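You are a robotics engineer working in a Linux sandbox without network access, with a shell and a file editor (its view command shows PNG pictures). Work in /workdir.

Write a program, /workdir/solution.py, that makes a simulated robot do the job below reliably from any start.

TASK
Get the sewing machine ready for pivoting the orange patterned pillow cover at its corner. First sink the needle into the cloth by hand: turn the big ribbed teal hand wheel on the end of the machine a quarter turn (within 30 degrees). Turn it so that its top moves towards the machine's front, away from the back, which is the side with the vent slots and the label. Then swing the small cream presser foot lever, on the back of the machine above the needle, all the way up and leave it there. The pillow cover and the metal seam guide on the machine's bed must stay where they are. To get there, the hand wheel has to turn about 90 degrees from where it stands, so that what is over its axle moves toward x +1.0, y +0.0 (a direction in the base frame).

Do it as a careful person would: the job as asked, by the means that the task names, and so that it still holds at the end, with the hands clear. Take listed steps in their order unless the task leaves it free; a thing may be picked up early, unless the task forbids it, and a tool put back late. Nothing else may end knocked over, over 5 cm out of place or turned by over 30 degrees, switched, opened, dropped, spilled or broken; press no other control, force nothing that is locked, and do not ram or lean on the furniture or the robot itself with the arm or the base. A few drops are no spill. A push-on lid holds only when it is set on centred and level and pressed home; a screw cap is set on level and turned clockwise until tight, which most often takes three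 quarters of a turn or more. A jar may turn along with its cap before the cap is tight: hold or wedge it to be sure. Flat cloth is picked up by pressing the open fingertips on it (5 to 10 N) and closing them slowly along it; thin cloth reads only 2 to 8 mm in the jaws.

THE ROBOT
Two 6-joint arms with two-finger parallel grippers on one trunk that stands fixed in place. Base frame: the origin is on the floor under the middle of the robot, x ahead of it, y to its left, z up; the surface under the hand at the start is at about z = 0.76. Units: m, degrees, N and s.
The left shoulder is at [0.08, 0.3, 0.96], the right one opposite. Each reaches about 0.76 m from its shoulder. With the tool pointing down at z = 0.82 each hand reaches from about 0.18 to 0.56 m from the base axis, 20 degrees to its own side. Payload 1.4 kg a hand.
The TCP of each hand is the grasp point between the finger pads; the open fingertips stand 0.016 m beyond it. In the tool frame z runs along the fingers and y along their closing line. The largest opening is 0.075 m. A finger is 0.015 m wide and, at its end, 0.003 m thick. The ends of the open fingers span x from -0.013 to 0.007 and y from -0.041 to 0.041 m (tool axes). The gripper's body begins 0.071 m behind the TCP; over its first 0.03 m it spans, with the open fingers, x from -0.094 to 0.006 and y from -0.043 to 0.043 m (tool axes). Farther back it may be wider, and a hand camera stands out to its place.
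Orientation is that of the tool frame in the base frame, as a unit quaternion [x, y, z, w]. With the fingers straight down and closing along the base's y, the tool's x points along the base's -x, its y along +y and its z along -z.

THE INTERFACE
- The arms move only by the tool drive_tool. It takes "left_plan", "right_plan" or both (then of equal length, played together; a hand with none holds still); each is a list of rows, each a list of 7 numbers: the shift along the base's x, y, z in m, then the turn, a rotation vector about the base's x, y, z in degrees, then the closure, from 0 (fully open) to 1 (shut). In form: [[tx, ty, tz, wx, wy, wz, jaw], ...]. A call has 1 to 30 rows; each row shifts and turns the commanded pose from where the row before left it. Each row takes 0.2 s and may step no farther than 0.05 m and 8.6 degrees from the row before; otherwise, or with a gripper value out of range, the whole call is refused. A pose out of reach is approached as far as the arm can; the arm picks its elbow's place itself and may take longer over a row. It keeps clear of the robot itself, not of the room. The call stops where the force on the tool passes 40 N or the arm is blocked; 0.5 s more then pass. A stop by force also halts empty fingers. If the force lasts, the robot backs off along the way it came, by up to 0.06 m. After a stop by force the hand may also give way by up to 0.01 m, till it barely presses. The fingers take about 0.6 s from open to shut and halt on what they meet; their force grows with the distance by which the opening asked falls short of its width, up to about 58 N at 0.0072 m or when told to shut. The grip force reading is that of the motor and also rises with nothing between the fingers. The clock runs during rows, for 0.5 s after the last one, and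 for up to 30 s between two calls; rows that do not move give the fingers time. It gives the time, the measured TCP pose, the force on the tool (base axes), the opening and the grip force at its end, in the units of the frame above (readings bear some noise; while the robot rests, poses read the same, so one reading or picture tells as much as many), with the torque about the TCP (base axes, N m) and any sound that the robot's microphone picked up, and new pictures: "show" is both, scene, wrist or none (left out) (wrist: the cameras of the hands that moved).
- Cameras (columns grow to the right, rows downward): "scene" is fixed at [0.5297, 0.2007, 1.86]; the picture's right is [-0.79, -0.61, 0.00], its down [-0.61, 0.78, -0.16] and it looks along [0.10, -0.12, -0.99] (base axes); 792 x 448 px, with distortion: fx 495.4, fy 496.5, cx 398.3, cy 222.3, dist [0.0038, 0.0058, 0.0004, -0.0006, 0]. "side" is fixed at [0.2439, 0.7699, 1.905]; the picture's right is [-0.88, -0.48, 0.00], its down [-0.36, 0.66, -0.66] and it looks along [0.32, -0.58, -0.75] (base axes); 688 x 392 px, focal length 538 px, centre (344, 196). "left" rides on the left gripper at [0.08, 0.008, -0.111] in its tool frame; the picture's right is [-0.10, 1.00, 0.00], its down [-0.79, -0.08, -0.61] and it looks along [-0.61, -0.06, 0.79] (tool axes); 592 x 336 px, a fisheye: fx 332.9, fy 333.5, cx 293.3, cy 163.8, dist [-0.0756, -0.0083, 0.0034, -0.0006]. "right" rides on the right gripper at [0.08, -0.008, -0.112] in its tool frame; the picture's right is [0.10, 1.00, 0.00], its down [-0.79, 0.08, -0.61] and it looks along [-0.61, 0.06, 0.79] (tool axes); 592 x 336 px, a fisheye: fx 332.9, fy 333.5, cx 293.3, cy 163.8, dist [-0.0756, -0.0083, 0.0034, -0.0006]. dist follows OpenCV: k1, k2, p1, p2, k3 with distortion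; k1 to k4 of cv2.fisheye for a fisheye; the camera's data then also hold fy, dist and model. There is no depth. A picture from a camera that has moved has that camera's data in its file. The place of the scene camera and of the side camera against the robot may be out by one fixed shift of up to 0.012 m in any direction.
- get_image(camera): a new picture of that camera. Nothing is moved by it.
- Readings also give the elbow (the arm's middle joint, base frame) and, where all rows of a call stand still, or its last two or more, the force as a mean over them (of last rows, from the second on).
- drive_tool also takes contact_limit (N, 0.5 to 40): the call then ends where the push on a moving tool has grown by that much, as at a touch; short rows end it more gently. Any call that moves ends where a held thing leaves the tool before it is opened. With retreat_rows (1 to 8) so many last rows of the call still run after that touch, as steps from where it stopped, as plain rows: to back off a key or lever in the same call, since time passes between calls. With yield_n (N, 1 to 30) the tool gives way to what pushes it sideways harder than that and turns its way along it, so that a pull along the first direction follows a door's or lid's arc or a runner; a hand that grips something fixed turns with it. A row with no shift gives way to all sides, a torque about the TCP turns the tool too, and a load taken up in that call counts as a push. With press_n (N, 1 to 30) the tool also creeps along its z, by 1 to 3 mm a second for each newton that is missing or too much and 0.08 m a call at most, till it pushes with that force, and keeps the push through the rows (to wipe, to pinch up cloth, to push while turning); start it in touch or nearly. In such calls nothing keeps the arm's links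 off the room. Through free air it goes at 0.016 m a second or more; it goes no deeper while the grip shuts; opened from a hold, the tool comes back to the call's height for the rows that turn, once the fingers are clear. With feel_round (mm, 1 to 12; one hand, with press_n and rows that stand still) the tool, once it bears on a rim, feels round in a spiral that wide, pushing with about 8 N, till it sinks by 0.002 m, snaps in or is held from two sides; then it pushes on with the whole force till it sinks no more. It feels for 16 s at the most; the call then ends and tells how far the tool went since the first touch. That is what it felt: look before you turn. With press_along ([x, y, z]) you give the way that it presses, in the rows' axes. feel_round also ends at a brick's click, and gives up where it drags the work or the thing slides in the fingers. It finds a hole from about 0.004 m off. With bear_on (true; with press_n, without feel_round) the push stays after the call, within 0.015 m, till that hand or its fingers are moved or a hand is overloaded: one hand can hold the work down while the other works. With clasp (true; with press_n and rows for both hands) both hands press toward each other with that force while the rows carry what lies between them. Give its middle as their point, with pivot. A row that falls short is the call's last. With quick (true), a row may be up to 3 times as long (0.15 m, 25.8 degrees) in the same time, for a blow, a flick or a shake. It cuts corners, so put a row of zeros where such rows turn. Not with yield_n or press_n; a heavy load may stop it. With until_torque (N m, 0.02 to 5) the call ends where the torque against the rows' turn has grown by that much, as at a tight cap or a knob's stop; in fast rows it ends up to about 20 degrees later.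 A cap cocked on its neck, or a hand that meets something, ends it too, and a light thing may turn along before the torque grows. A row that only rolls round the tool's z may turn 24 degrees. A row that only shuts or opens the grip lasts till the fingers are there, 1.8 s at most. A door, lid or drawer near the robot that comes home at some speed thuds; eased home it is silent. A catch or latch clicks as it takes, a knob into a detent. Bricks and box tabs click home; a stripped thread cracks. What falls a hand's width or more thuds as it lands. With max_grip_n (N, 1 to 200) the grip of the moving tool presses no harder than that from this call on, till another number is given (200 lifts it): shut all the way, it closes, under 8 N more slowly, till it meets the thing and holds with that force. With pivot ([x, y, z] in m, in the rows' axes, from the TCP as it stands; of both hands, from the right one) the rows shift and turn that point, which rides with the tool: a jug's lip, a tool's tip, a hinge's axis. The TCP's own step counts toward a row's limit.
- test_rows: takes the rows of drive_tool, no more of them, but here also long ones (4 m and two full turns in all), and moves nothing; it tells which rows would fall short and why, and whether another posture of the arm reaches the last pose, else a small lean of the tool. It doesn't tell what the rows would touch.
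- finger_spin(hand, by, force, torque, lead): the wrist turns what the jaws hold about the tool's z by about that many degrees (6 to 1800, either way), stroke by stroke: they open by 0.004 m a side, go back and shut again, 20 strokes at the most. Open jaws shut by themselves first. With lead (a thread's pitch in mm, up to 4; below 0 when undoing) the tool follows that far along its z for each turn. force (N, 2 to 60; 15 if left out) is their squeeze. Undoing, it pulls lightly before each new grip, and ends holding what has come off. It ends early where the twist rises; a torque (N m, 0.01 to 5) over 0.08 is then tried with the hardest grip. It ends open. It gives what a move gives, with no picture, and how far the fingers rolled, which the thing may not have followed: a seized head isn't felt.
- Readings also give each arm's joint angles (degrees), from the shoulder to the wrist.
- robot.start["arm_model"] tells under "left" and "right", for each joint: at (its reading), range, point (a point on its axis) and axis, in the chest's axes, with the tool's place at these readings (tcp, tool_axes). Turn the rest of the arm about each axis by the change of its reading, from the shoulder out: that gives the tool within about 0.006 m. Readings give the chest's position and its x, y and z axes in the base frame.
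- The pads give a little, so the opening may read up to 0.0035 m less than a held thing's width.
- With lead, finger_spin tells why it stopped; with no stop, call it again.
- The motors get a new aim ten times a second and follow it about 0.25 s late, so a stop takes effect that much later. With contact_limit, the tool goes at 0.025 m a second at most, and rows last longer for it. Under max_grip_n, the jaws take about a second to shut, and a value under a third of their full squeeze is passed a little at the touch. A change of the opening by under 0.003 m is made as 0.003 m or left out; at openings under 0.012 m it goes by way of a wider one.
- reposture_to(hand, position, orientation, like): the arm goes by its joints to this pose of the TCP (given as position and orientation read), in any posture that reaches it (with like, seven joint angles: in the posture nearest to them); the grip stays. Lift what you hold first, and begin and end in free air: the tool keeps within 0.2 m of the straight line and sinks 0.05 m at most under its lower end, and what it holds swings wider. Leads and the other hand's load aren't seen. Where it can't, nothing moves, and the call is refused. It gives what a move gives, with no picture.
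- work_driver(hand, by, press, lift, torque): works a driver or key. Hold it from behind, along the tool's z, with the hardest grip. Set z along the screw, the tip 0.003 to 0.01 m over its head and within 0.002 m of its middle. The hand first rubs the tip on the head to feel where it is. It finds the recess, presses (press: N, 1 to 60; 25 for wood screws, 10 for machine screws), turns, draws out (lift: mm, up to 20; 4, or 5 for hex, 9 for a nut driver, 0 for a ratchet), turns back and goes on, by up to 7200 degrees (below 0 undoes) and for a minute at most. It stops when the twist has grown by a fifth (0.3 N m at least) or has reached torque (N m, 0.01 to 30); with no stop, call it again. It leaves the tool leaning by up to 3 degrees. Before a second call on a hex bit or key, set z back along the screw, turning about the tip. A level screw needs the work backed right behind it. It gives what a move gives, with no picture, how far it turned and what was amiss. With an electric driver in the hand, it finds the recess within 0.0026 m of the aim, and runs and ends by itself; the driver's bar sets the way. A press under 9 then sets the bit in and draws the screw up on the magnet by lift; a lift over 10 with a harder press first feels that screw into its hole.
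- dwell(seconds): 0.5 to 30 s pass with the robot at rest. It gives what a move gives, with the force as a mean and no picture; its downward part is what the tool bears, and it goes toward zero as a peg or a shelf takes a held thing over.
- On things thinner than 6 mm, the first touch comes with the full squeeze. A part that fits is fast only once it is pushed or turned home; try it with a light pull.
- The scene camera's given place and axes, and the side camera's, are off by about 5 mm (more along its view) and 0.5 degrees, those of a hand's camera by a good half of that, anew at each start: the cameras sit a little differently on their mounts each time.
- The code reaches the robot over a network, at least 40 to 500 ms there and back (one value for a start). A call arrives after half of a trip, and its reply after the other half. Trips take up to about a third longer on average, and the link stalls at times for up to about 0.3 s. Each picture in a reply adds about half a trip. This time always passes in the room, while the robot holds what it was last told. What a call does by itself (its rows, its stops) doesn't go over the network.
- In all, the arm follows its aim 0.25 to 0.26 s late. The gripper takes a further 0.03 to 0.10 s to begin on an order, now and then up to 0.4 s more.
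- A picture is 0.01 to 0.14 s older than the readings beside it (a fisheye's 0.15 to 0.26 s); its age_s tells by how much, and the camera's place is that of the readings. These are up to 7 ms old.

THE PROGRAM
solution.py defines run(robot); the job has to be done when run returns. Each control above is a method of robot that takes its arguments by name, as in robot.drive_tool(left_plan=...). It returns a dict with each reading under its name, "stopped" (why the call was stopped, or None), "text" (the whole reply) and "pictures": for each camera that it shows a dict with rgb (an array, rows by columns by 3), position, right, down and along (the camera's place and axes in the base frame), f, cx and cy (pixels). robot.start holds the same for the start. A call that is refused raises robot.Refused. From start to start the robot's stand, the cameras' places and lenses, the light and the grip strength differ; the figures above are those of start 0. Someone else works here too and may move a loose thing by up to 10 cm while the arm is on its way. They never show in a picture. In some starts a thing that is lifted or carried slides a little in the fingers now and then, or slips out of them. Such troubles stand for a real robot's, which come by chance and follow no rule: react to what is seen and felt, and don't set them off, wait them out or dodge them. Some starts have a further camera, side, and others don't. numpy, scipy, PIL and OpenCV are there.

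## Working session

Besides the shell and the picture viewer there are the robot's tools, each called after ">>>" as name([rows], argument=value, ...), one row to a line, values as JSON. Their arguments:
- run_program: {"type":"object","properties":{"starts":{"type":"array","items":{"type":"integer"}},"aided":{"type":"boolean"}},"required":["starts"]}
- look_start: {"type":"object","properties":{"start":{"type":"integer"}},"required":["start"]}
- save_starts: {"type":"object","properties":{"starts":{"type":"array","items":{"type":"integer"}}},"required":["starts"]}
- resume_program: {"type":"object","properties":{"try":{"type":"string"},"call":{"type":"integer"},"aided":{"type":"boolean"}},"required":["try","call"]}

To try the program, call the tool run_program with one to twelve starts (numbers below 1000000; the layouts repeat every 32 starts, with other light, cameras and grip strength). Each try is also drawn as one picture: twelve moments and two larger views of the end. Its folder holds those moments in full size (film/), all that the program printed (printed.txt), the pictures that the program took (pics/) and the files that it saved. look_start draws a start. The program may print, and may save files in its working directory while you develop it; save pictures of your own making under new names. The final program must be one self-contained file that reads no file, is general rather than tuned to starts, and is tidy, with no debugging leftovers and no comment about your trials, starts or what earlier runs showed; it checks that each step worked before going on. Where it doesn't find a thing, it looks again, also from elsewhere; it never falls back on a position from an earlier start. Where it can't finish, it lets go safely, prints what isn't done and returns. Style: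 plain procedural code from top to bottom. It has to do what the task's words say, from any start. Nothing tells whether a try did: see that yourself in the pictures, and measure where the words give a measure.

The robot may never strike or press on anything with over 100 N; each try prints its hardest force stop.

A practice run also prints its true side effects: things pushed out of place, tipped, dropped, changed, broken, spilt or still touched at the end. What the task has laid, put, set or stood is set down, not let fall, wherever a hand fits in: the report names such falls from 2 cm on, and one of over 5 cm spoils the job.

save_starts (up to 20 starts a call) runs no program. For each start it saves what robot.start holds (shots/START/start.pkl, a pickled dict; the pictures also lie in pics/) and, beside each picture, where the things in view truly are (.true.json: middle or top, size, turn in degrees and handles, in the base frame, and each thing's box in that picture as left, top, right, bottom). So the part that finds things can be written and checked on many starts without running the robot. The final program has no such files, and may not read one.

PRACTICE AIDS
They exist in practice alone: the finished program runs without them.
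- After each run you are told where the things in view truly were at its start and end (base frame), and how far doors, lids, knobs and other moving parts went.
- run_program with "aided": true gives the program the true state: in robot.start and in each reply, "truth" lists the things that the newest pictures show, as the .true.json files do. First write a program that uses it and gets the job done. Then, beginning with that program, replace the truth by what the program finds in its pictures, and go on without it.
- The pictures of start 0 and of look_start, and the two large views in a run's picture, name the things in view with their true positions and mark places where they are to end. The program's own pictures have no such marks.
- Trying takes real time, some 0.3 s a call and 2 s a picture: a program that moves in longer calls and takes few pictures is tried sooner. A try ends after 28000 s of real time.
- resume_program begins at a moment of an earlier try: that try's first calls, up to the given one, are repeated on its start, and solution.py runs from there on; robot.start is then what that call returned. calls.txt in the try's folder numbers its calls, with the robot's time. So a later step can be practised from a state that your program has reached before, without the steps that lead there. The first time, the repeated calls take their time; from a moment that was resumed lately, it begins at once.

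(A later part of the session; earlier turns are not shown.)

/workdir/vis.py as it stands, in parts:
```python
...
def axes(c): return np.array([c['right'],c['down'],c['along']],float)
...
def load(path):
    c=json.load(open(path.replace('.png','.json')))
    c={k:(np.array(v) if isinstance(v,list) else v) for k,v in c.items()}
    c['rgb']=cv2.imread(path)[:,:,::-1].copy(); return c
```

View /workdir/pics/a.png

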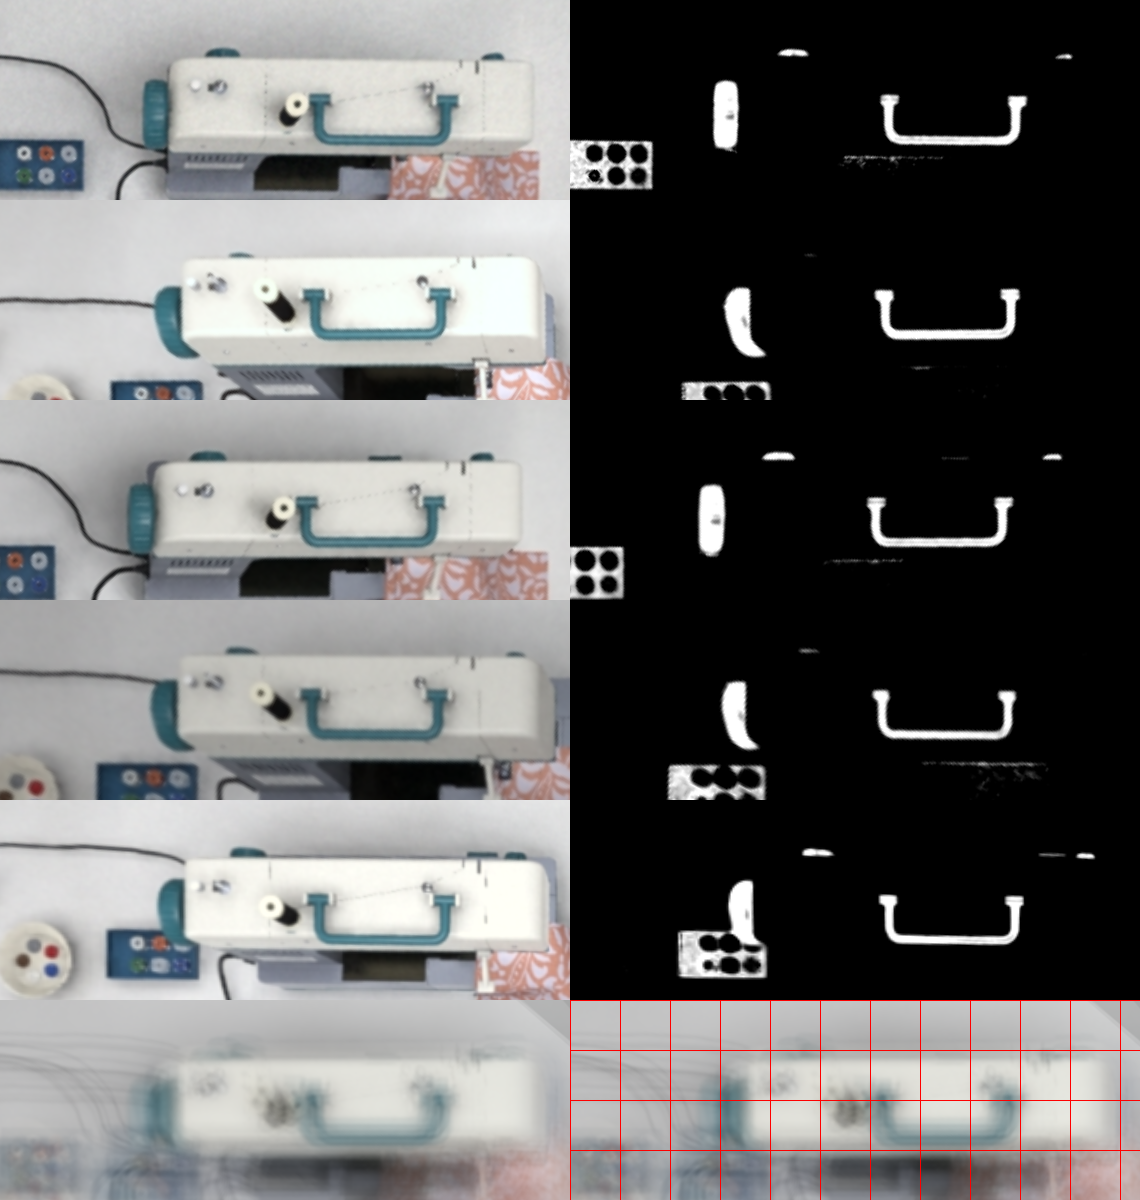

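```bash
cd /workdir; cat > main.py <<'E'
"""Sink a sewing machine's needle with its hand wheel, then raise its presser foot lever.

The fixed cameras find the machine roughly. The hands are then aimed by their own cameras,
relative to their fingertips, because the arms' readings are too coarse for this job.
The task puts the machine's front toward +x, so the wheel and the lever turn about y.
"""
import cv2
import numpy as np
from scipy import ndimage as ndi
from scipy.optimize import least_squares
from scipy.spatial.transform import Rotation

X, Y, Z = np.eye(3)
TABLE_Z = 0.76
FINGERTIPS = np.array([[0.006, -0.039, 0.016], [0.006, 0.039, 0.016]])  # tool frame, jaws open

# The machine's build, from the middle of the hand wheel.
WHEEL_HEIGHT = 0.246
WHEEL_RADIUS = 0.034
RIM = 0.008 * Y  # middle of the wheel's outer rim
HANDLE = np.array([[x, y, 0.054] for x in (0, -0.012, -0.024) for y in (-0.162, -0.288)]
                  + [[-0.038, y, 0.054] for y in np.linspace(-0.18, -0.27, 7)])
COVER = np.array([[x, y, 0.052] for x in (-0.018, 0.02) for y in (-0.04, -0.2, -0.25, -0.33)])
SLOT = np.array([-0.031, -0.32, -0.026])

# The machine's back, from the middle of the slot that the lever comes out of.
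SCREWS = np.array([[0, 0.050, 0.050], [0, -0.035, 0.030]])
STRIPE_Z = -0.0123
HINGE = np.array([-0.004, 0, -0.001])
PADDLE = np.array([-0.038, 0, -0.030])  # with the lever down
LEVER_SWING = 70.0

WHEEL_TURN = 90.0
STROKE_START, STROKE_MAX = -22.0, 50.0  # the hand's pitch at a grip, and the most it can add
MAP_STEP, MAP_HALF = 0.0005, 240  # m a cell, and cells a side, of the map of the machine's back


class Unfinished(Exception):
    """A step could not be done or confirmed."""


# ---------------------------------------------------------------- cameras

def turn(vector):
    """Rotation matrix of a rotation vector in degrees."""
    return Rotation.from_rotvec(vector, degrees=True).as_matrix()


def camera_axes(cam):
    return np.array([cam["right"], cam["down"], cam["along"]], float)


def lens(cam):
    matrix = np.array([[cam["f"], 0, cam["cx"]], [0, cam.get("fy", cam["f"]), cam["cy"]], [0, 0, 1.0]])
    return matrix, np.array(cam.get("dist", np.zeros(5)), float)


def project(cam, points):
    """Pixels of base-frame points (any array shape ending in 3)."""
    x, y, z = np.moveaxis((np.asarray(points) - cam["position"]) @ camera_axes(cam).T, -1, 0)
    matrix, k = lens(cam)
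    if cam.get("model") == "fisheye":
        radius = np.hypot(x, y) + 1e-12
        angle = np.arctan2(radius, z)
        scale = angle * np.polyval([*k[::-1], 1], angle ** 2) / radius
        u, v = x * scale, y * scale
    else:
        x, y = x / np.maximum(z, 1e-3), y / np.maximum(z, 1e-3)
        r2 = np.minimum(x * x + y * y, 2.0)
        scale = 1 + r2 * (k[0] + r2 * (k[1] + r2 * k[4]))
        u = x * scale + 2 * k[2] * x * y + k[3] * (r2 + 2 * x * x)
        v = y * scale + 2 * k[3] * x * y + k[2] * (r2 + 2 * y * y)
    return np.stack([u, v], -1) * matrix.diagonal()[:2] + matrix[:2, 2]


def rays(cam, pixels):
    """Unit base-frame directions of pixels."""
    undistort = cv2.fisheye.undistortPoints if cam.get("model") == "fisheye" else cv2.undistortPoints
    flat = undistort(np.array(pixels, float).reshape(-1, 1, 2), *lens(cam))[:, 0]
    directions = np.c_[flat, np.ones(len(flat))] @ camera_axes(cam)
    return directions / np.linalg.norm(directions, axis=1, keepdims=True)


def on_plane(cam, directions, axis, level):
    """Where rays from the camera meet the plane on which that coordinate has that level."""
    return cam["position"] + directions * (level - cam["position"][axis]) / directions[..., axis, None]


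def sample(image, pixels):
    return ndi.map_coordinates(image, [pixels[..., 1], pixels[..., 0]], order=1)


def balanced(cam, blur):
    """The picture, smoothed and with its colour cast taken out."""
    rgb = cv2.GaussianBlur(cam["rgb"].astype(np.float32), (0, 0), blur)
    grey = rgb.mean(2)
    plain = (np.ptp(rgb, axis=2) < 0.3 * grey) & (grey > 40) & (grey < 235)
    return rgb / np.median(rgb[plain] / grey[plain, None], axis=0) if plain.any() else rgb


def tealness(rgb):
    r, g, b = np.moveaxis(rgb, 2, 0)
    saturated = np.clip((g - r) / (g + r + 20) / 0.12 - 0.5, 0, 1)
    return saturated * np.clip(2.5 - np.abs((b - g) / (b + g + 20) - 0.05) / 0.05, 0, 1)


def circle(centre, radii, degrees):
    """Points about an axis along y, angles by radii; the angle runs from the top toward +x."""
    angles = np.radians(degrees)[:, None, None]
    return centre + np.atleast_1d(radii)[:, None] * (np.sin(angles) * X + np.cos(angles) * Z)


# ---------------------------------------------------------------- finding things

def find_machine(cam):
    """The wheel's middle, by the teal wheel and carrying handle on the cream cover; or None."""
    teal = cv2.GaussianBlur(tealness(balanced(cam, 0.7)), (0, 0), 0.7)
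    grid = np.stack(np.meshgrid(np.arange(0.45, 0.95, 0.003), np.arange(-0.15, 0.55, 0.003),
                                TABLE_Z + WHEEL_HEIGHT), -1).reshape(-1, 3)

    def share(points):
        return np.mean([sample(teal, project(cam, grid + point)) for point in points], axis=0)

    wheel = circle(RIM / 2, 0.8 * WHEEL_RADIUS, np.arange(-75, 76, 25.0))[:, 0]
    score = np.sqrt(share(wheel)) * share(HANDLE) * (1 - share(COVER)) ** 3
    return grid[score.argmax()] if score.max() > 0.35 else None


def find_fingertip(cam, guess):
    """Contrast and pixel of the dark fingertip near that pixel."""
    half, zoom = 36, 4
    corner = np.round(guess).astype(int) - half
    grey = cv2.GaussianBlur(cam["rgb"].mean(2), (0, 0), 0.7)
    patch = grey[corner[1]:corner[1] + 2 * half, corner[0]:corner[0] + 2 * half]
    patch = cv2.resize(patch, None, fx=zoom, fy=zoom, interpolation=cv2.INTER_CUBIC)
    finger, ground = np.percentile(patch[-12 * zoom:], 15), np.median(patch[:half * zoom])
    arc = np.radians(np.arange(-15, 196, 15))
    for _ in range(2):
        labels, _ = ndi.label(patch < (finger + ground) / 2)
        lowest = labels[-1][labels[-1] > 0]
        if not len(lowest):
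            return 0.0, guess
        rows, columns = np.nonzero(labels == np.bincount(lowest).argmax())
        tip = np.array([columns[rows < rows.min() + 3 * zoom].mean(), rows.min() - 0.5])
        around = sample(patch, tip + 7 * zoom * np.c_[np.cos(arc), -np.sin(arc)])
        finger = np.median(patch[rows, columns][rows < rows.min() + 10 * zoom])
        ground = np.median(around)
    return (around.min() - finger) / (ground + finger + 1), (tip + 0.5) / zoom - 0.5 + corner


def find_wheel(cam, guess):
    """Middle of the wheel's outer rim and angle of its white mark, seen from its end; or None."""
    rgb = balanced(cam, 0.8)
    teal = ndi.binary_fill_holes(tealness(cv2.GaussianBlur(rgb, (0, 0), 1.5)) > 0.4)
    inside = ndi.distance_transform_edt(teal)
    row, column = np.unravel_index(inside.argmax(), inside.shape)
    distance = WHEEL_RADIUS * cam["f"] / max(inside.max(), 1)
    centre = cam["position"] + rays(cam, [column, row])[0] * distance
    if np.linalg.norm(centre - guess) > 0.12:
        return None

    # Fit a circle to the places where the teal ends; fingers and trim count as outliers.
    chroma = rgb[:, :, 1] - rgb[:, :, 0]
    for _ in range(3):
        spokes = project(cam, circle(centre, np.linspace(0.75, 1.25, 101) * WHEEL_RADIUS,
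                                     np.arange(0, 360, 4.0)))
        slope = ndi.gaussian_filter1d(sample(chroma, spokes), 3, axis=1, order=1, mode="nearest")
        edge = rays(cam, spokes[np.arange(len(spokes)), slope.argmin(1)])
        fit = least_squares(
            lambda c: 1000 * (np.linalg.norm(on_plane(cam, edge, 1, c[1]) - c, axis=1) - WHEEL_RADIUS),
            centre, loss="cauchy", f_scale=0.4, x_scale=0.001)
        centre = fit.x

    spokes = circle(centre + 0.003 * Y, np.linspace(0.42, 0.68, 8) * WHEEL_RADIUS, np.arange(360.0))
    red = sample(rgb[:, :, 0], project(cam, spokes)).mean(1)
    mark = ndi.gaussian_filter1d(red - ndi.median_filter(red, 41, mode="wrap"), 2, mode="wrap")
    if np.mean(np.abs(fit.fun) < 1) < 0.5 or mark.max() < 15:
        return None
    return centre, float(mark.argmax())


def cells(length):
    return int(round(length / MAP_STEP))


def box_mean(image, width, height):
    return ndi.uniform_filter(image, (cells(height) | 1, cells(width) | 1))


def square_frame_mean(image, inner, outer):
    big, small = (cells(outer) | 1) ** 2, (cells(inner) | 1) ** 2
    return (big * box_mean(image, outer, outer) - small * box_mean(image, inner, inner)) / (big - small)


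def best_cell(score, near, reach_y, reach_z):
    """Place (0, y, z) and value of a map's highest cell around a place."""
    row, column = MAP_HALF + cells(near[2]), MAP_HALF + cells(near[1])
    top, left = max(row - cells(reach_z), 0), max(column - cells(reach_y), 0)
    window = score[top:row + cells(reach_z) + 1, left:column + cells(reach_y) + 1]
    if not window.size:
        return near, 0.0
    row, column = np.unravel_index(window.argmax(), window.shape)
    return np.array([0, left + column - MAP_HALF, top + row - MAP_HALF]) * MAP_STEP, window.max()


def back_features(cam, guess):
    """Rays to the slot and the screws, to the lowered paddle if seen, and to the stripe; or None."""
    y, z = np.meshgrid(*[np.arange(-MAP_HALF, MAP_HALF + 1) * MAP_STEP] * 2)
    pixels = project(cam, guess + np.stack([0 * y, y, z], -1)).astype(np.float32)
    rgb = cv2.remap(balanced(cam, 0.6), pixels, None, cv2.INTER_LINEAR, borderMode=cv2.BORDER_REPLICATE)
    light = rgb.max(2)
    cream = np.percentile(light, 90)
    filled = ndi.grey_closing(light, size=cells(0.009))
    dark = (filled - light) / np.maximum(filled, 0.7 * cream)
    slot_map = square_frame_mean(dark, 0.012, 0.019) - square_frame_mean(dark, 0.019, 0.026)
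    screw_map = ndi.gaussian_filter(dark, cells(0.0015)) - ndi.gaussian_filter(dark, cells(0.004))
    stripe_map = box_mean(tealness(rgb), 0.006, 0.004)

    score = np.maximum(slot_map, 0)
    for part, place in ((screw_map, SCREWS[0]), (screw_map, SCREWS[1]),
                        (stripe_map, STRIPE_Z * Z - 0.025 * Y)):
        nearby = ndi.shift(ndi.maximum_filter(part, cells(0.018)), -place[:0:-1] / MAP_STEP, order=0)
        score *= np.sqrt(np.maximum(nearby, 0))
    slot, strength = best_cell(slot_map, best_cell(score, np.zeros(3), 0.06, 0.06)[0], 0.003, 0.003)
    screws = [best_cell(screw_map, slot + place, 0.011, 0.011) for place in SCREWS]
    chroma = box_mean(rgb[:, :, 1] - rgb[:, :, 0], 0.008, 0.004)
    stripe = [best_cell(chroma, slot + STRIPE_Z * Z + side * Y, 0, 0.011)[0]
              for side in (-0.035, -0.02, 0.05, 0.07)]
    stripe = [place for place in stripe if best_cell(stripe_map, place, 0, 0)[1] > 0.8]
    if min(strength, screws[0][1], screws[1][1]) < 0.12 or len(stripe) < 2:
        return None
    points = [slot, screws[0][0], screws[1][0]]

    # The lowered paddle is a bright level bar in front of the machine's grey head.
    bar = box_mean(light, 0.024, 0.006)
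    bar_map = bar - np.maximum(np.roll(bar, cells(0.008), 0), np.roll(bar, -cells(0.008), 0))
    expected = on_plane(cam, guess + slot + PADDLE - cam["position"], 0, guess[0]) - guess
    place, contrast = best_cell(bar_map, expected, 0.014, 0.012)
    if contrast > 0.2 * cream:
        cell = MAP_HALF + cells(place[2]), MAP_HALF + cells(place[1])
        bright = (light > bar[cell] - 0.35 * contrast) & (np.abs(z - place[2]) < 0.007)
        labels, _ = ndi.label(ndi.binary_opening(bright, np.ones((3, cells(0.02)))))
        if labels[cell]:
            points.append([0, y[labels == labels[cell]].mean(), z[labels == labels[cell]].mean()])
    return guess + np.array(points) - cam["position"], guess + np.array(stripe) - cam["position"]


def find_lever(cam, tcp, guess):
    """Fit the machine's back to a hand's picture.

    Gives the camera, turned about the TCP to where it truly looks, the slot's place and
    whether the paddle was seen lowered; or None.
    """
    for _ in range(2):
        features = back_features(cam, guess)
        if features is None:
            return None
        points, stripe = features
        model = np.vstack([np.zeros(3), SCREWS, PADDLE])[:len(points)]

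        def misfit(x):
            error = turn(x[:3])
            eye = {"position": tcp + error @ (cam["position"] - tcp)}
            wanted = x[3:] + model
            off_points = on_plane(eye, points @ error.T, 0, wanted[:, :1]) - wanted
            off_stripe = on_plane(eye, stripe @ error.T, 0, x[3])[:, 2] - x[5] - STRIPE_Z
            return np.r_[off_points[:, 1:].ravel() / 0.0004, off_stripe / 0.0004, x[:3] / 4]

        fit = least_squares(misfit, np.r_[0, 0, 0, guess], x_scale=[1] * 3 + [0.003] * 3)
        error, guess = turn(fit.x[:3]), fit.x[3:]
        cam = dict(cam, position=tcp + error @ (cam["position"] - tcp),
                   **{key: error @ cam[key] for key in ("right", "down", "along")})
    return (cam, guess, len(points) == 4) if np.abs(fit.fun).max() < 4 else None


def paddle_at(angle):
    return HINGE + turn(angle * Y) @ (PADDLE - HINGE)


# ---------------------------------------------------------------- moving

def new_arm(robot, name):
    """What is kept about an arm: its reading, its commanded pose and its camera's mounting."""
    arm = {"name": name, "jaw": 0.0, "tips": [(0.0, None), (0.0, None)], "lens": None}
    take_reading(arm, robot.start)
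    arm["aim"], arm["facing"] = arm["home"] = arm["position"], arm["rotation"]
    return arm


def take_reading(arm, reply):
    name = arm["name"]
    arm["position"] = np.array(reply[name + "_position"])
    arm["rotation"] = Rotation.from_quat(reply[name + "_orientation"]).as_matrix()
    arm["width"] = reply[name + "_gripper_width"]
    arm["force"] = np.array(reply[name + "_ft_force"])


def level_hand(camera_side, yaw=0.0, pitch=0.0):
    """Fingers toward +x and closing upright, the camera to that side; then yawed and pitched."""
    return turn(pitch * Y) @ turn(yaw * Z) @ np.c_[camera_side, np.cross(X, camera_side), X]


def move(robot, arm, aim=None, facing=None, jaw=None, step=0.03, swing=7.0, hold=0, **options):
    """Command a pose in a straight line. False if the move was stopped on its way."""
    aim = arm["aim"] if aim is None else aim
    facing = arm["facing"] if facing is None else facing
    arm["jaw"] = arm["jaw"] if jaw is None else jaw
    shift = aim - arm["aim"]
    twist = Rotation.from_matrix(facing @ arm["facing"].T).as_rotvec(degrees=True)
    count = int(max(np.linalg.norm(shift) / step, np.linalg.norm(twist) / swing)) + 1
    rows = [np.r_[shift / count, twist / count, arm["jaw"]].tolist()] * count
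    rows += [[0.0] * 6 + [arm["jaw"]]] * hold
    for first in range(0, len(rows), 30):
        reply = robot.drive_tool(**{arm["name"] + "_plan": rows[first:first + 30]}, **options)
        take_reading(arm, reply)
        if reply["stopped"]:
            arm["aim"], arm["facing"] = arm["position"], arm["rotation"]
            return False
    arm["aim"], arm["facing"] = aim, facing
    return True


def travel(robot, arm, aim, facing=None, jaw=None):
    """A move through free air."""
    if not move(robot, arm, aim, facing, jaw):
        raise Unfinished(f"the {arm['name']} hand met something on its way")


def settle(robot, arm, target, facing=None, within=0.001):
    """Bring the reading onto the target, leading the command by what the joints' friction keeps back."""
    for _ in range(8):
        lead = np.clip(arm["aim"] - arm["position"], -0.018, 0.018)
        travel(robot, arm, target + lead, facing)
        if np.linalg.norm(arm["position"] - target) < within:
            break


def note_fingertips(arm, cam):
    """Keep the clearest sight so far of each open fingertip, and from both the TCP in camera axes."""
    guesses = project(cam, arm["position"] + FINGERTIPS @ arm["rotation"].T)
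    arm["tips"] = [max(old, find_fingertip(cam, guess), key=lambda sight: sight[0])
                   for old, guess in zip(arm["tips"], guesses)]
    if min(contrast for contrast, _ in arm["tips"]) < 0.15:
        return
    first, second = rays(cam, [pixel for _, pixel in arm["tips"]]) @ arm["rotation"]
    span = FINGERTIPS[1] - FINGERTIPS[0]
    near, far = np.linalg.lstsq(np.c_[-first, second], span, rcond=None)[0]
    if np.linalg.norm(far * second - near * first - span) < 0.0015:
        to_tcp = (near * first + far * second) / 2 - FINGERTIPS.mean(0)
        arm["lens"] = camera_axes(cam) @ arm["rotation"] @ to_tcp


def look(robot, arm):
    """A picture from the hand, its camera placed by the fingertips once these have been seen."""
    cam = robot.get_image(camera=arm["name"])["pictures"][arm["name"]]
    if arm["lens"] is None:
        return cam
    return dict(cam, position=arm["position"] - arm["lens"] @ camera_axes(cam))


def raise_and_calibrate(robot, arm):
    """Lift the open hand off the table and measure its camera against its fingertips."""
    note_fingertips(arm, robot.start["pictures"][arm["name"]])
    inward = -np.sign(arm["home"][0][1]) * Y
    for offset in (0.1 * inward, 0.15 * inward, 0.05 * inward + 0.05 * X, -0.05 * inward):
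        travel(robot, arm, arm["home"][0] + 0.02 * X + 0.09 * Z + offset, jaw=0.0)
        note_fingertips(arm, robot.get_image(camera=arm["name"])["pictures"][arm["name"]])
        if arm["lens"] is not None and min(contrast for contrast, _ in arm["tips"]) > 0.3:
            return
    if arm["lens"] is None:
        raise Unfinished(f"the {arm['name']} hand's camera does not show its fingertips")


# ---------------------------------------------------------------- the job

def locate_machine(robot, left):
    """The wheel's rough place, from the fixed cameras or else from the left hand's."""
    fixed = [name for name in ("scene", "side") if name in robot.start["pictures"]]
    for name in fixed:
        wheel = find_machine(robot.start["pictures"][name])
        if wheel is not None:
            return wheel
    for name in fixed:
        wheel = find_machine(robot.get_image(camera=name)["pictures"][name])
        if wheel is not None:
            return wheel
    for yaw in (0, 20, -20):
        travel(robot, left, np.array([0.5, 0.15, 1.15]), level_hand(Y, yaw, 25))
        wheel = find_machine(look(robot, left))
        if wheel is not None:
            return wheel
    raise Unfinished("the sewing machine was not found")


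def sight_wheel(robot, arm, rim):
    """The rim's middle and the mark's angle, looking again from other places if need be."""
    for offset in (None, 0.08 * Y, 0.1 * Y + 0.03 * Z, 0.1 * Y - 0.03 * Z, 0.1 * Y - 0.03 * X):
        if offset is not None:
            travel(robot, arm, rim + offset)
        found = find_wheel(look(robot, arm), rim)
        if found is not None:
            return found
    raise Unfinished("the hand wheel or its mark was not found")


def centre_on_wheel(robot, arm, rim, facing):
    """Hold the open jaws on the wheel's axis, just outside its face."""
    for _ in range(5):
        settle(robot, arm, rim + 0.03 * Y, facing)
        rim, mark = sight_wheel(robot, arm, rim)
        miss = np.abs(rim + 0.03 * Y - arm["position"])
        if (miss < [0.002, 0.004, 0.0015]).all():
            break
    return rim, mark


def stroke_wheel(robot, arm, rim, angle):
    """Slide the jaws over the rim, grip, turn about the axle, let go and slide off again."""
    slid_on = move(robot, arm, arm["aim"] + (rim - arm["position"])[1] * Y, step=0.008, contact_limit=15)
    if slid_on and abs(rim[1] - arm["position"][1]) < 0.005:
        gripped = move(robot, arm, jaw=1.0, hold=2, max_grip_n=35)
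        if gripped and abs(arm["width"] - 2 * WHEEL_RADIUS) < 0.006:
            move(robot, arm, arm["position"], turn(angle * Y) @ arm["facing"], swing=4.0, hold=1)
        move(robot, arm, arm["position"], arm["rotation"])
        move(robot, arm, jaw=0.0, hold=1)
    move(robot, arm, arm["aim"] + (rim - arm["position"] + 0.035 * Y)[1] * Y, step=0.01)


def turn_wheel(robot, arm, wheel):
    """Turn the wheel forward in strokes until its mark has gone a quarter turn."""
    # Slanted like this, the fingers clear the machine and the camera faces the wheel's end.
    facing = level_hand(Y, -45, STROKE_START)
    travel(robot, arm, wheel + [-0.12, 0.12, 0.01], level_hand(Y, -30, -5))
    travel(robot, arm, wheel + 0.09 * Y, facing)
    rim, _ = sight_wheel(robot, arm, wheel + RIM)
    rim, first_mark = centre_on_wheel(robot, arm, rim, facing)
    turned = 0.0
    for _ in range(7):
        stroke_wheel(robot, arm, rim, min(WHEEL_TURN - turned, STROKE_MAX))
        rim, mark = centre_on_wheel(robot, arm, rim, facing)
        turned = (mark - first_mark + 135) % 360 - 135
        if turned > WHEEL_TURN - 8:
            break
    travel(robot, arm, rim + 0.08 * Y)
    travel(robot, arm, wheel + [-0.2, 0.12, 0.01], level_hand(Y, -30, 0))
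    print(f"The hand wheel is turned by {turned:.0f} degrees.")
    if abs(turned - WHEEL_TURN) > 25:
        raise Unfinished("the hand wheel is not at a quarter turn")


def sight_lever(robot, arm, slot):
    """Look at the machine's back from behind the lever, from several places if need be."""
    for offset in ([0, 0, 0], [-0.03, -0.02, 0], [-0.03, 0.02, -0.01], [-0.04, -0.04, 0.02]):
        settle(robot, arm, slot + [-0.11, -0.015, -0.05] + np.array(offset), level_hand(-Y), 0.005)
        found = find_lever(look(robot, arm), arm["position"], slot)
        if found is not None:
            return found
    raise Unfinished("the presser foot lever was not found")


def fingers_under(slot, angle):
    """The TCP at which the shut fingers, flat under the paddle, hold the lever at that angle."""
    return slot + paddle_at(angle) + [-0.002, -0.002, -0.008 - 0.004 * angle / LEVER_SWING]


def lift_lever(robot, arm, wheel):
    slot = wheel + SLOT
    travel(robot, arm, slot + [-0.18, -0.03, -0.01], level_hand(-Y), jaw=1.0)
    cam, slot, lowered = sight_lever(robot, arm, slot)
    print("slot", slot, lowered)
    cam, slot, lowered = sight_lever(robot, arm, slot)
    print("slot", slot, lowered)
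    start = fingers_under(slot, 0) - 0.012 * Z
    settle(robot, arm, start - 0.035 * X, within=0.002)
    found = find_lever(look(robot, arm), arm["position"], slot)
    print("slot", found and found[1:])
    settle(robot, arm, start, within=0.002)
    look(robot, arm)
    for k in range(22):
        angles = np.arange(0, 71.0)
        path = np.array([fingers_under(slot, a) for a in angles])
        angle = np.interp(arm["position"][2] + 0.005, path[:, 2], angles)
        goal = fingers_under(slot, angle)
        aim = arm["aim"] + (goal - arm["position"]) * [0.7, 0.7, 0] + 0.005 * Z
        if not move(robot, arm, aim, show="wrist" if k % 3 == 2 or k > 10 else "none"):
            break
        print("rel", (arm["position"] - slot) * 1000, "top", (path[-1] - slot) * 1000)
        if arm["aim"][2] > path[-1, 2] + 0.035 or arm["force"][2] < -20:
            break
    move(robot, arm, arm["position"] - 0.015 * Z)
    move(robot, arm, arm["aim"] - 0.05 * X)
    cam, slot, lowered = sight_lever(robot, arm, slot)
    print("slot", slot, lowered)
    travel(robot, arm, slot + [-0.2, -0.03, -0.01])


def run(robot):
    left, right = new_arm(robot, "left"), new_arm(robot, "right")
    raise_and_calibrate(robot, left)
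    wheel = locate_machine(robot, left)
    turn_wheel(robot, left, wheel)
    raise_and_calibrate(robot, right)
    lift_lever(robot, right, wheel)
E
cat > wrap.txt <<'E'


import pickle
np.set_printoptions(precision=4, suppress=True, linewidth=200)
_run = run
_LOG = []
class _Proxy:
    def __init__(self, robot):
        self._r = robot; self.start = robot.start; self.Refused = robot.Refused; self.n = 0
    def _truth(self, r):
        return ' '.join('%s=%s' % (t['name'][-5:], t['now']) for t in r.get('truth', []) if t['name'] in ('hand wheel', 'presser foot lever'))
    def drive_tool(self, **k):
        r = self._r.drive_tool(**k); self.n += 1
        h = 'left' if 'left_plan' in k else 'right'; rows = np.array(k[h + '_plan'])
        print(self.n, h[0], 't', r['time'], 'd', (rows[:, :3].sum(0) * 1000).round(1), rows[:, 3:6].sum(0).round(0), 'j', rows[-1, 6], 'p', (np.array(r[h + '_position']) * 1000).round(1), 'F', r[h + '_ft_force'], 'Ty', r[h + '_ft_torque'][1], 'w', r[h + '_gripper_width'], r[h + '_finger_force'], r['stopped'] or '', self._truth(r), [l for l in r['text'].split('\n') if 'sound' in l or 'heard' in l] or '')
        _LOG.append(('drive', k, r)); return r
    def get_image(self, **k):
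        r = self._r.get_image(**k); self.n += 1
        print(self.n, 'image', k['camera'], self._truth(r)); _LOG.append(('image', k, r)); return r
def _spy(name, show):
    f = globals()[name]
    def g(*a, **k):
        o = f(*a, **k); print('   >', name, show(o, a)); _LOG.append((name, a if name != 'note_fingertips' else None, o)); return o
    globals()[name] = g
_spy('find_wheel', lambda o, a: o and ((o[0] * 1000).round(1), o[1]))
_spy('find_machine', lambda o, a: o)
_spy('find_lever', lambda o, a: o and ((o[1] * 1000).round(1), o[2:], Rotation.from_matrix(camera_axes(o[0]).T @ camera_axes(a[0])).as_rotvec(degrees=True).round(1)))
_spy('note_fingertips', lambda o, a: (a[0]['tips'], a[0]['lens']))
def run(robot):
    _LOG.append(('start', None, robot.start))
    try:
        _run(_Proxy(robot))
    finally:
        pickle.dump(_LOG, open('log.pkl', 'wb'))
        print('\n' * 3 + ' ' * 3000)
E
cat > t9.py <<'E'
import pickle, json, time, numpy as np, main as M
np.set_printoptions(precision=1,suppress=True,linewidth=200)
for i in range(20):
    s=pickle.load(open(f'shots/{i}/start.pkl','rb'))
    W=np.array([t for t in json.load(open(f'shots/{i}/pics/000_scene.true.json'))['things'] if t['name']=='hand wheel'][0]['pivot'])
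    t=time.time(); o=[M.find_machine(s['pictures'][c]) for c in('scene','side')]
    print(i,[None if x is None else (x-W)*1000 for x in o],round(time.time()-t,2))
for s in (1,2,3,7,8):
    log=pickle.load(open(f'runs/004_start{s}/log.pkl','rb'))
    L=np.array([t for t in log[0][2]['truth'] if t['name']=='presser foot lever'][0]['pivot'])
    for tag,cam,g,r in log:
        if tag in('c0','c1','c2','c3'):
            c=g['pictures'][cam]; t=time.time(); o=M.find_lever(c,np.array(r['right_position']),L)
            print(s,tag,o and ((o[1]-L)*1000,o[2],M.Rotation.from_matrix(M.camera_axes(o[0]).T@M.camera_axes(c)).as_rotvec(degrees=True)),round(time.time()-t,2))
E
python3 t9.py
```

```text
0 [array([-1., -6.,  0.]), array([ -4., -15.,   0.])] 0.28
1 [array([ 4., -4.,  0.]), array([10.,  2.,  0.])] 0.26
2 [array([-4.,  8.,  0.]), array([-1.,  2.,  0.])] 0.27
3 [array([2., 0., 0.]), array([-1., -3.,  0.])] 0.27
4 [array([-2., -7.,  0.]), array([  1., -10.,   0.])] 0.25
5 [array([17., -1.,  0.]), array([5., 2., 0.])] 0.25
6 [array([-1., -9.,  0.]), array([ -7., -21.,   0.])] 0.27
7 [array([-2.,  8.,  0.]), array([ 4., -1.,  0.])] 0.24
8 [array([-7.,  2.,  0.]), array([-4.,  8.,  0.])] 0.23
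9 [array([-4.,  3.,  0.]), array([ 5., -3.,  0.])] 0.26
10 [array([-2.,  5.,  0.]), array([ 25., -10.,   0.])] 0.26
11 [array([-7., 17.,  0.]), array([11., -1.,  0.])] 0.28
12 [array([ 2., 12.,  0.]), array([-1., -9.,  0.])] 0.28
13 [array([13., -1.,  0.]), array([10., -4.,  0.])] 0.26
14 [array([8., 2., 0.]), array([14.,  2.,  0.])] 0.23
15 [array([17., 15.,  0.]), array([2., 0., 0.])] 0.23
16 [array([-2.,  8.,  0.]), None] 0.23
17 [array([ 5., -7.,  0.]), array([  5., -10.,   0.])] 0.22
18 [array([ 8., 15.,  0.]), array([14., -6.,  0.])] 0.23
19 [array([ 7., -7.,  0.]), array([  7., -10.,   0.])] 0.27
1 c0 (array([ 6. , -3.5, -1.4]), True, array([ 0.3, -1.4,  0.7])) 0.27
1 c1 (array([ 4.5, -4.7, -2.3]), True, array([ 0.3, -0.9,  0.6])) 0.25
1 c2 (array([ 4.5, -1. , -3.3]), True, array([ 0.1, -0.1,  0.9])) 0.25
1 c3 (array([ 3.8, -2.6, -0. ]), True, array([ 0.5, -1. ,  0.8])) 0.25
2 c0 (array([ 6.7, -2.5, -0.9]), True, array([-4.3,  1.2,  0.5])) 0.26
2 c1 (array([ 5.3, -1.2, -0.6]), True, array([-4.4,  1.5,  1.2])) 0.25
2 c2 (array([ 6. ,  1.2, -0.7]), True, array([-4.5,  2. ,  0.8])) 0.25
2 c3 (array([4.2, 0.9, 0.3]), True, array([-4. ,  1.7,  2.1])) 0.25
3 c0 (array([ 6.7,  0.9, -2.3]), True, array([ 0.3, -2.4,  1.7])) 0.26
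3 c1 (array([ 6.5,  0.7, -4.6]), True, array([ 0.3, -1.7,  1.7])) 0.25
3 c2 (array([ 7. ,  4.1, -4.4]), True, array([ 0.3, -1.3,  1.4])) 0.25
3 c3 (array([ 6.5,  2.1, -1.6]), True, array([ 0.4, -1.2,  1.4])) 0.25
7 c0 (array([14. , -1.4, -6.9]), True, array([ 0.6, -2.7,  0. ])) 0.26
7 c1 (array([ 16.9,   0.7, -10.3]), True, array([ 0.1, -1.2,  0.5])) 0.25
7 c2 (array([15.8,  1.2, -9.3]), True, array([ 0.4, -1.3, -0.1])) 0.25
7 c3 (array([14. , -0.5, -7.1]), True, array([ 0.2, -2.3, -0.1])) 0.25
8 c0 (array([-8.1,  7.3, 16. ]), True, array([ 0.5,  3.8, -1.3])) 0.26
8 c1 (array([-7.1,  7.3, 17.7]), True, array([ 0.4,  3.9, -1.2])) 0.26
8 c2 (array([-11.6,   8.6,  19.7]), True, array([ 0.5,  2.1, -2.1])) 0.26
8 c3 (array([-5.3,  9.7, 18.9]), True, array([ 0.1,  3.2, -2.1])) 0.25
```

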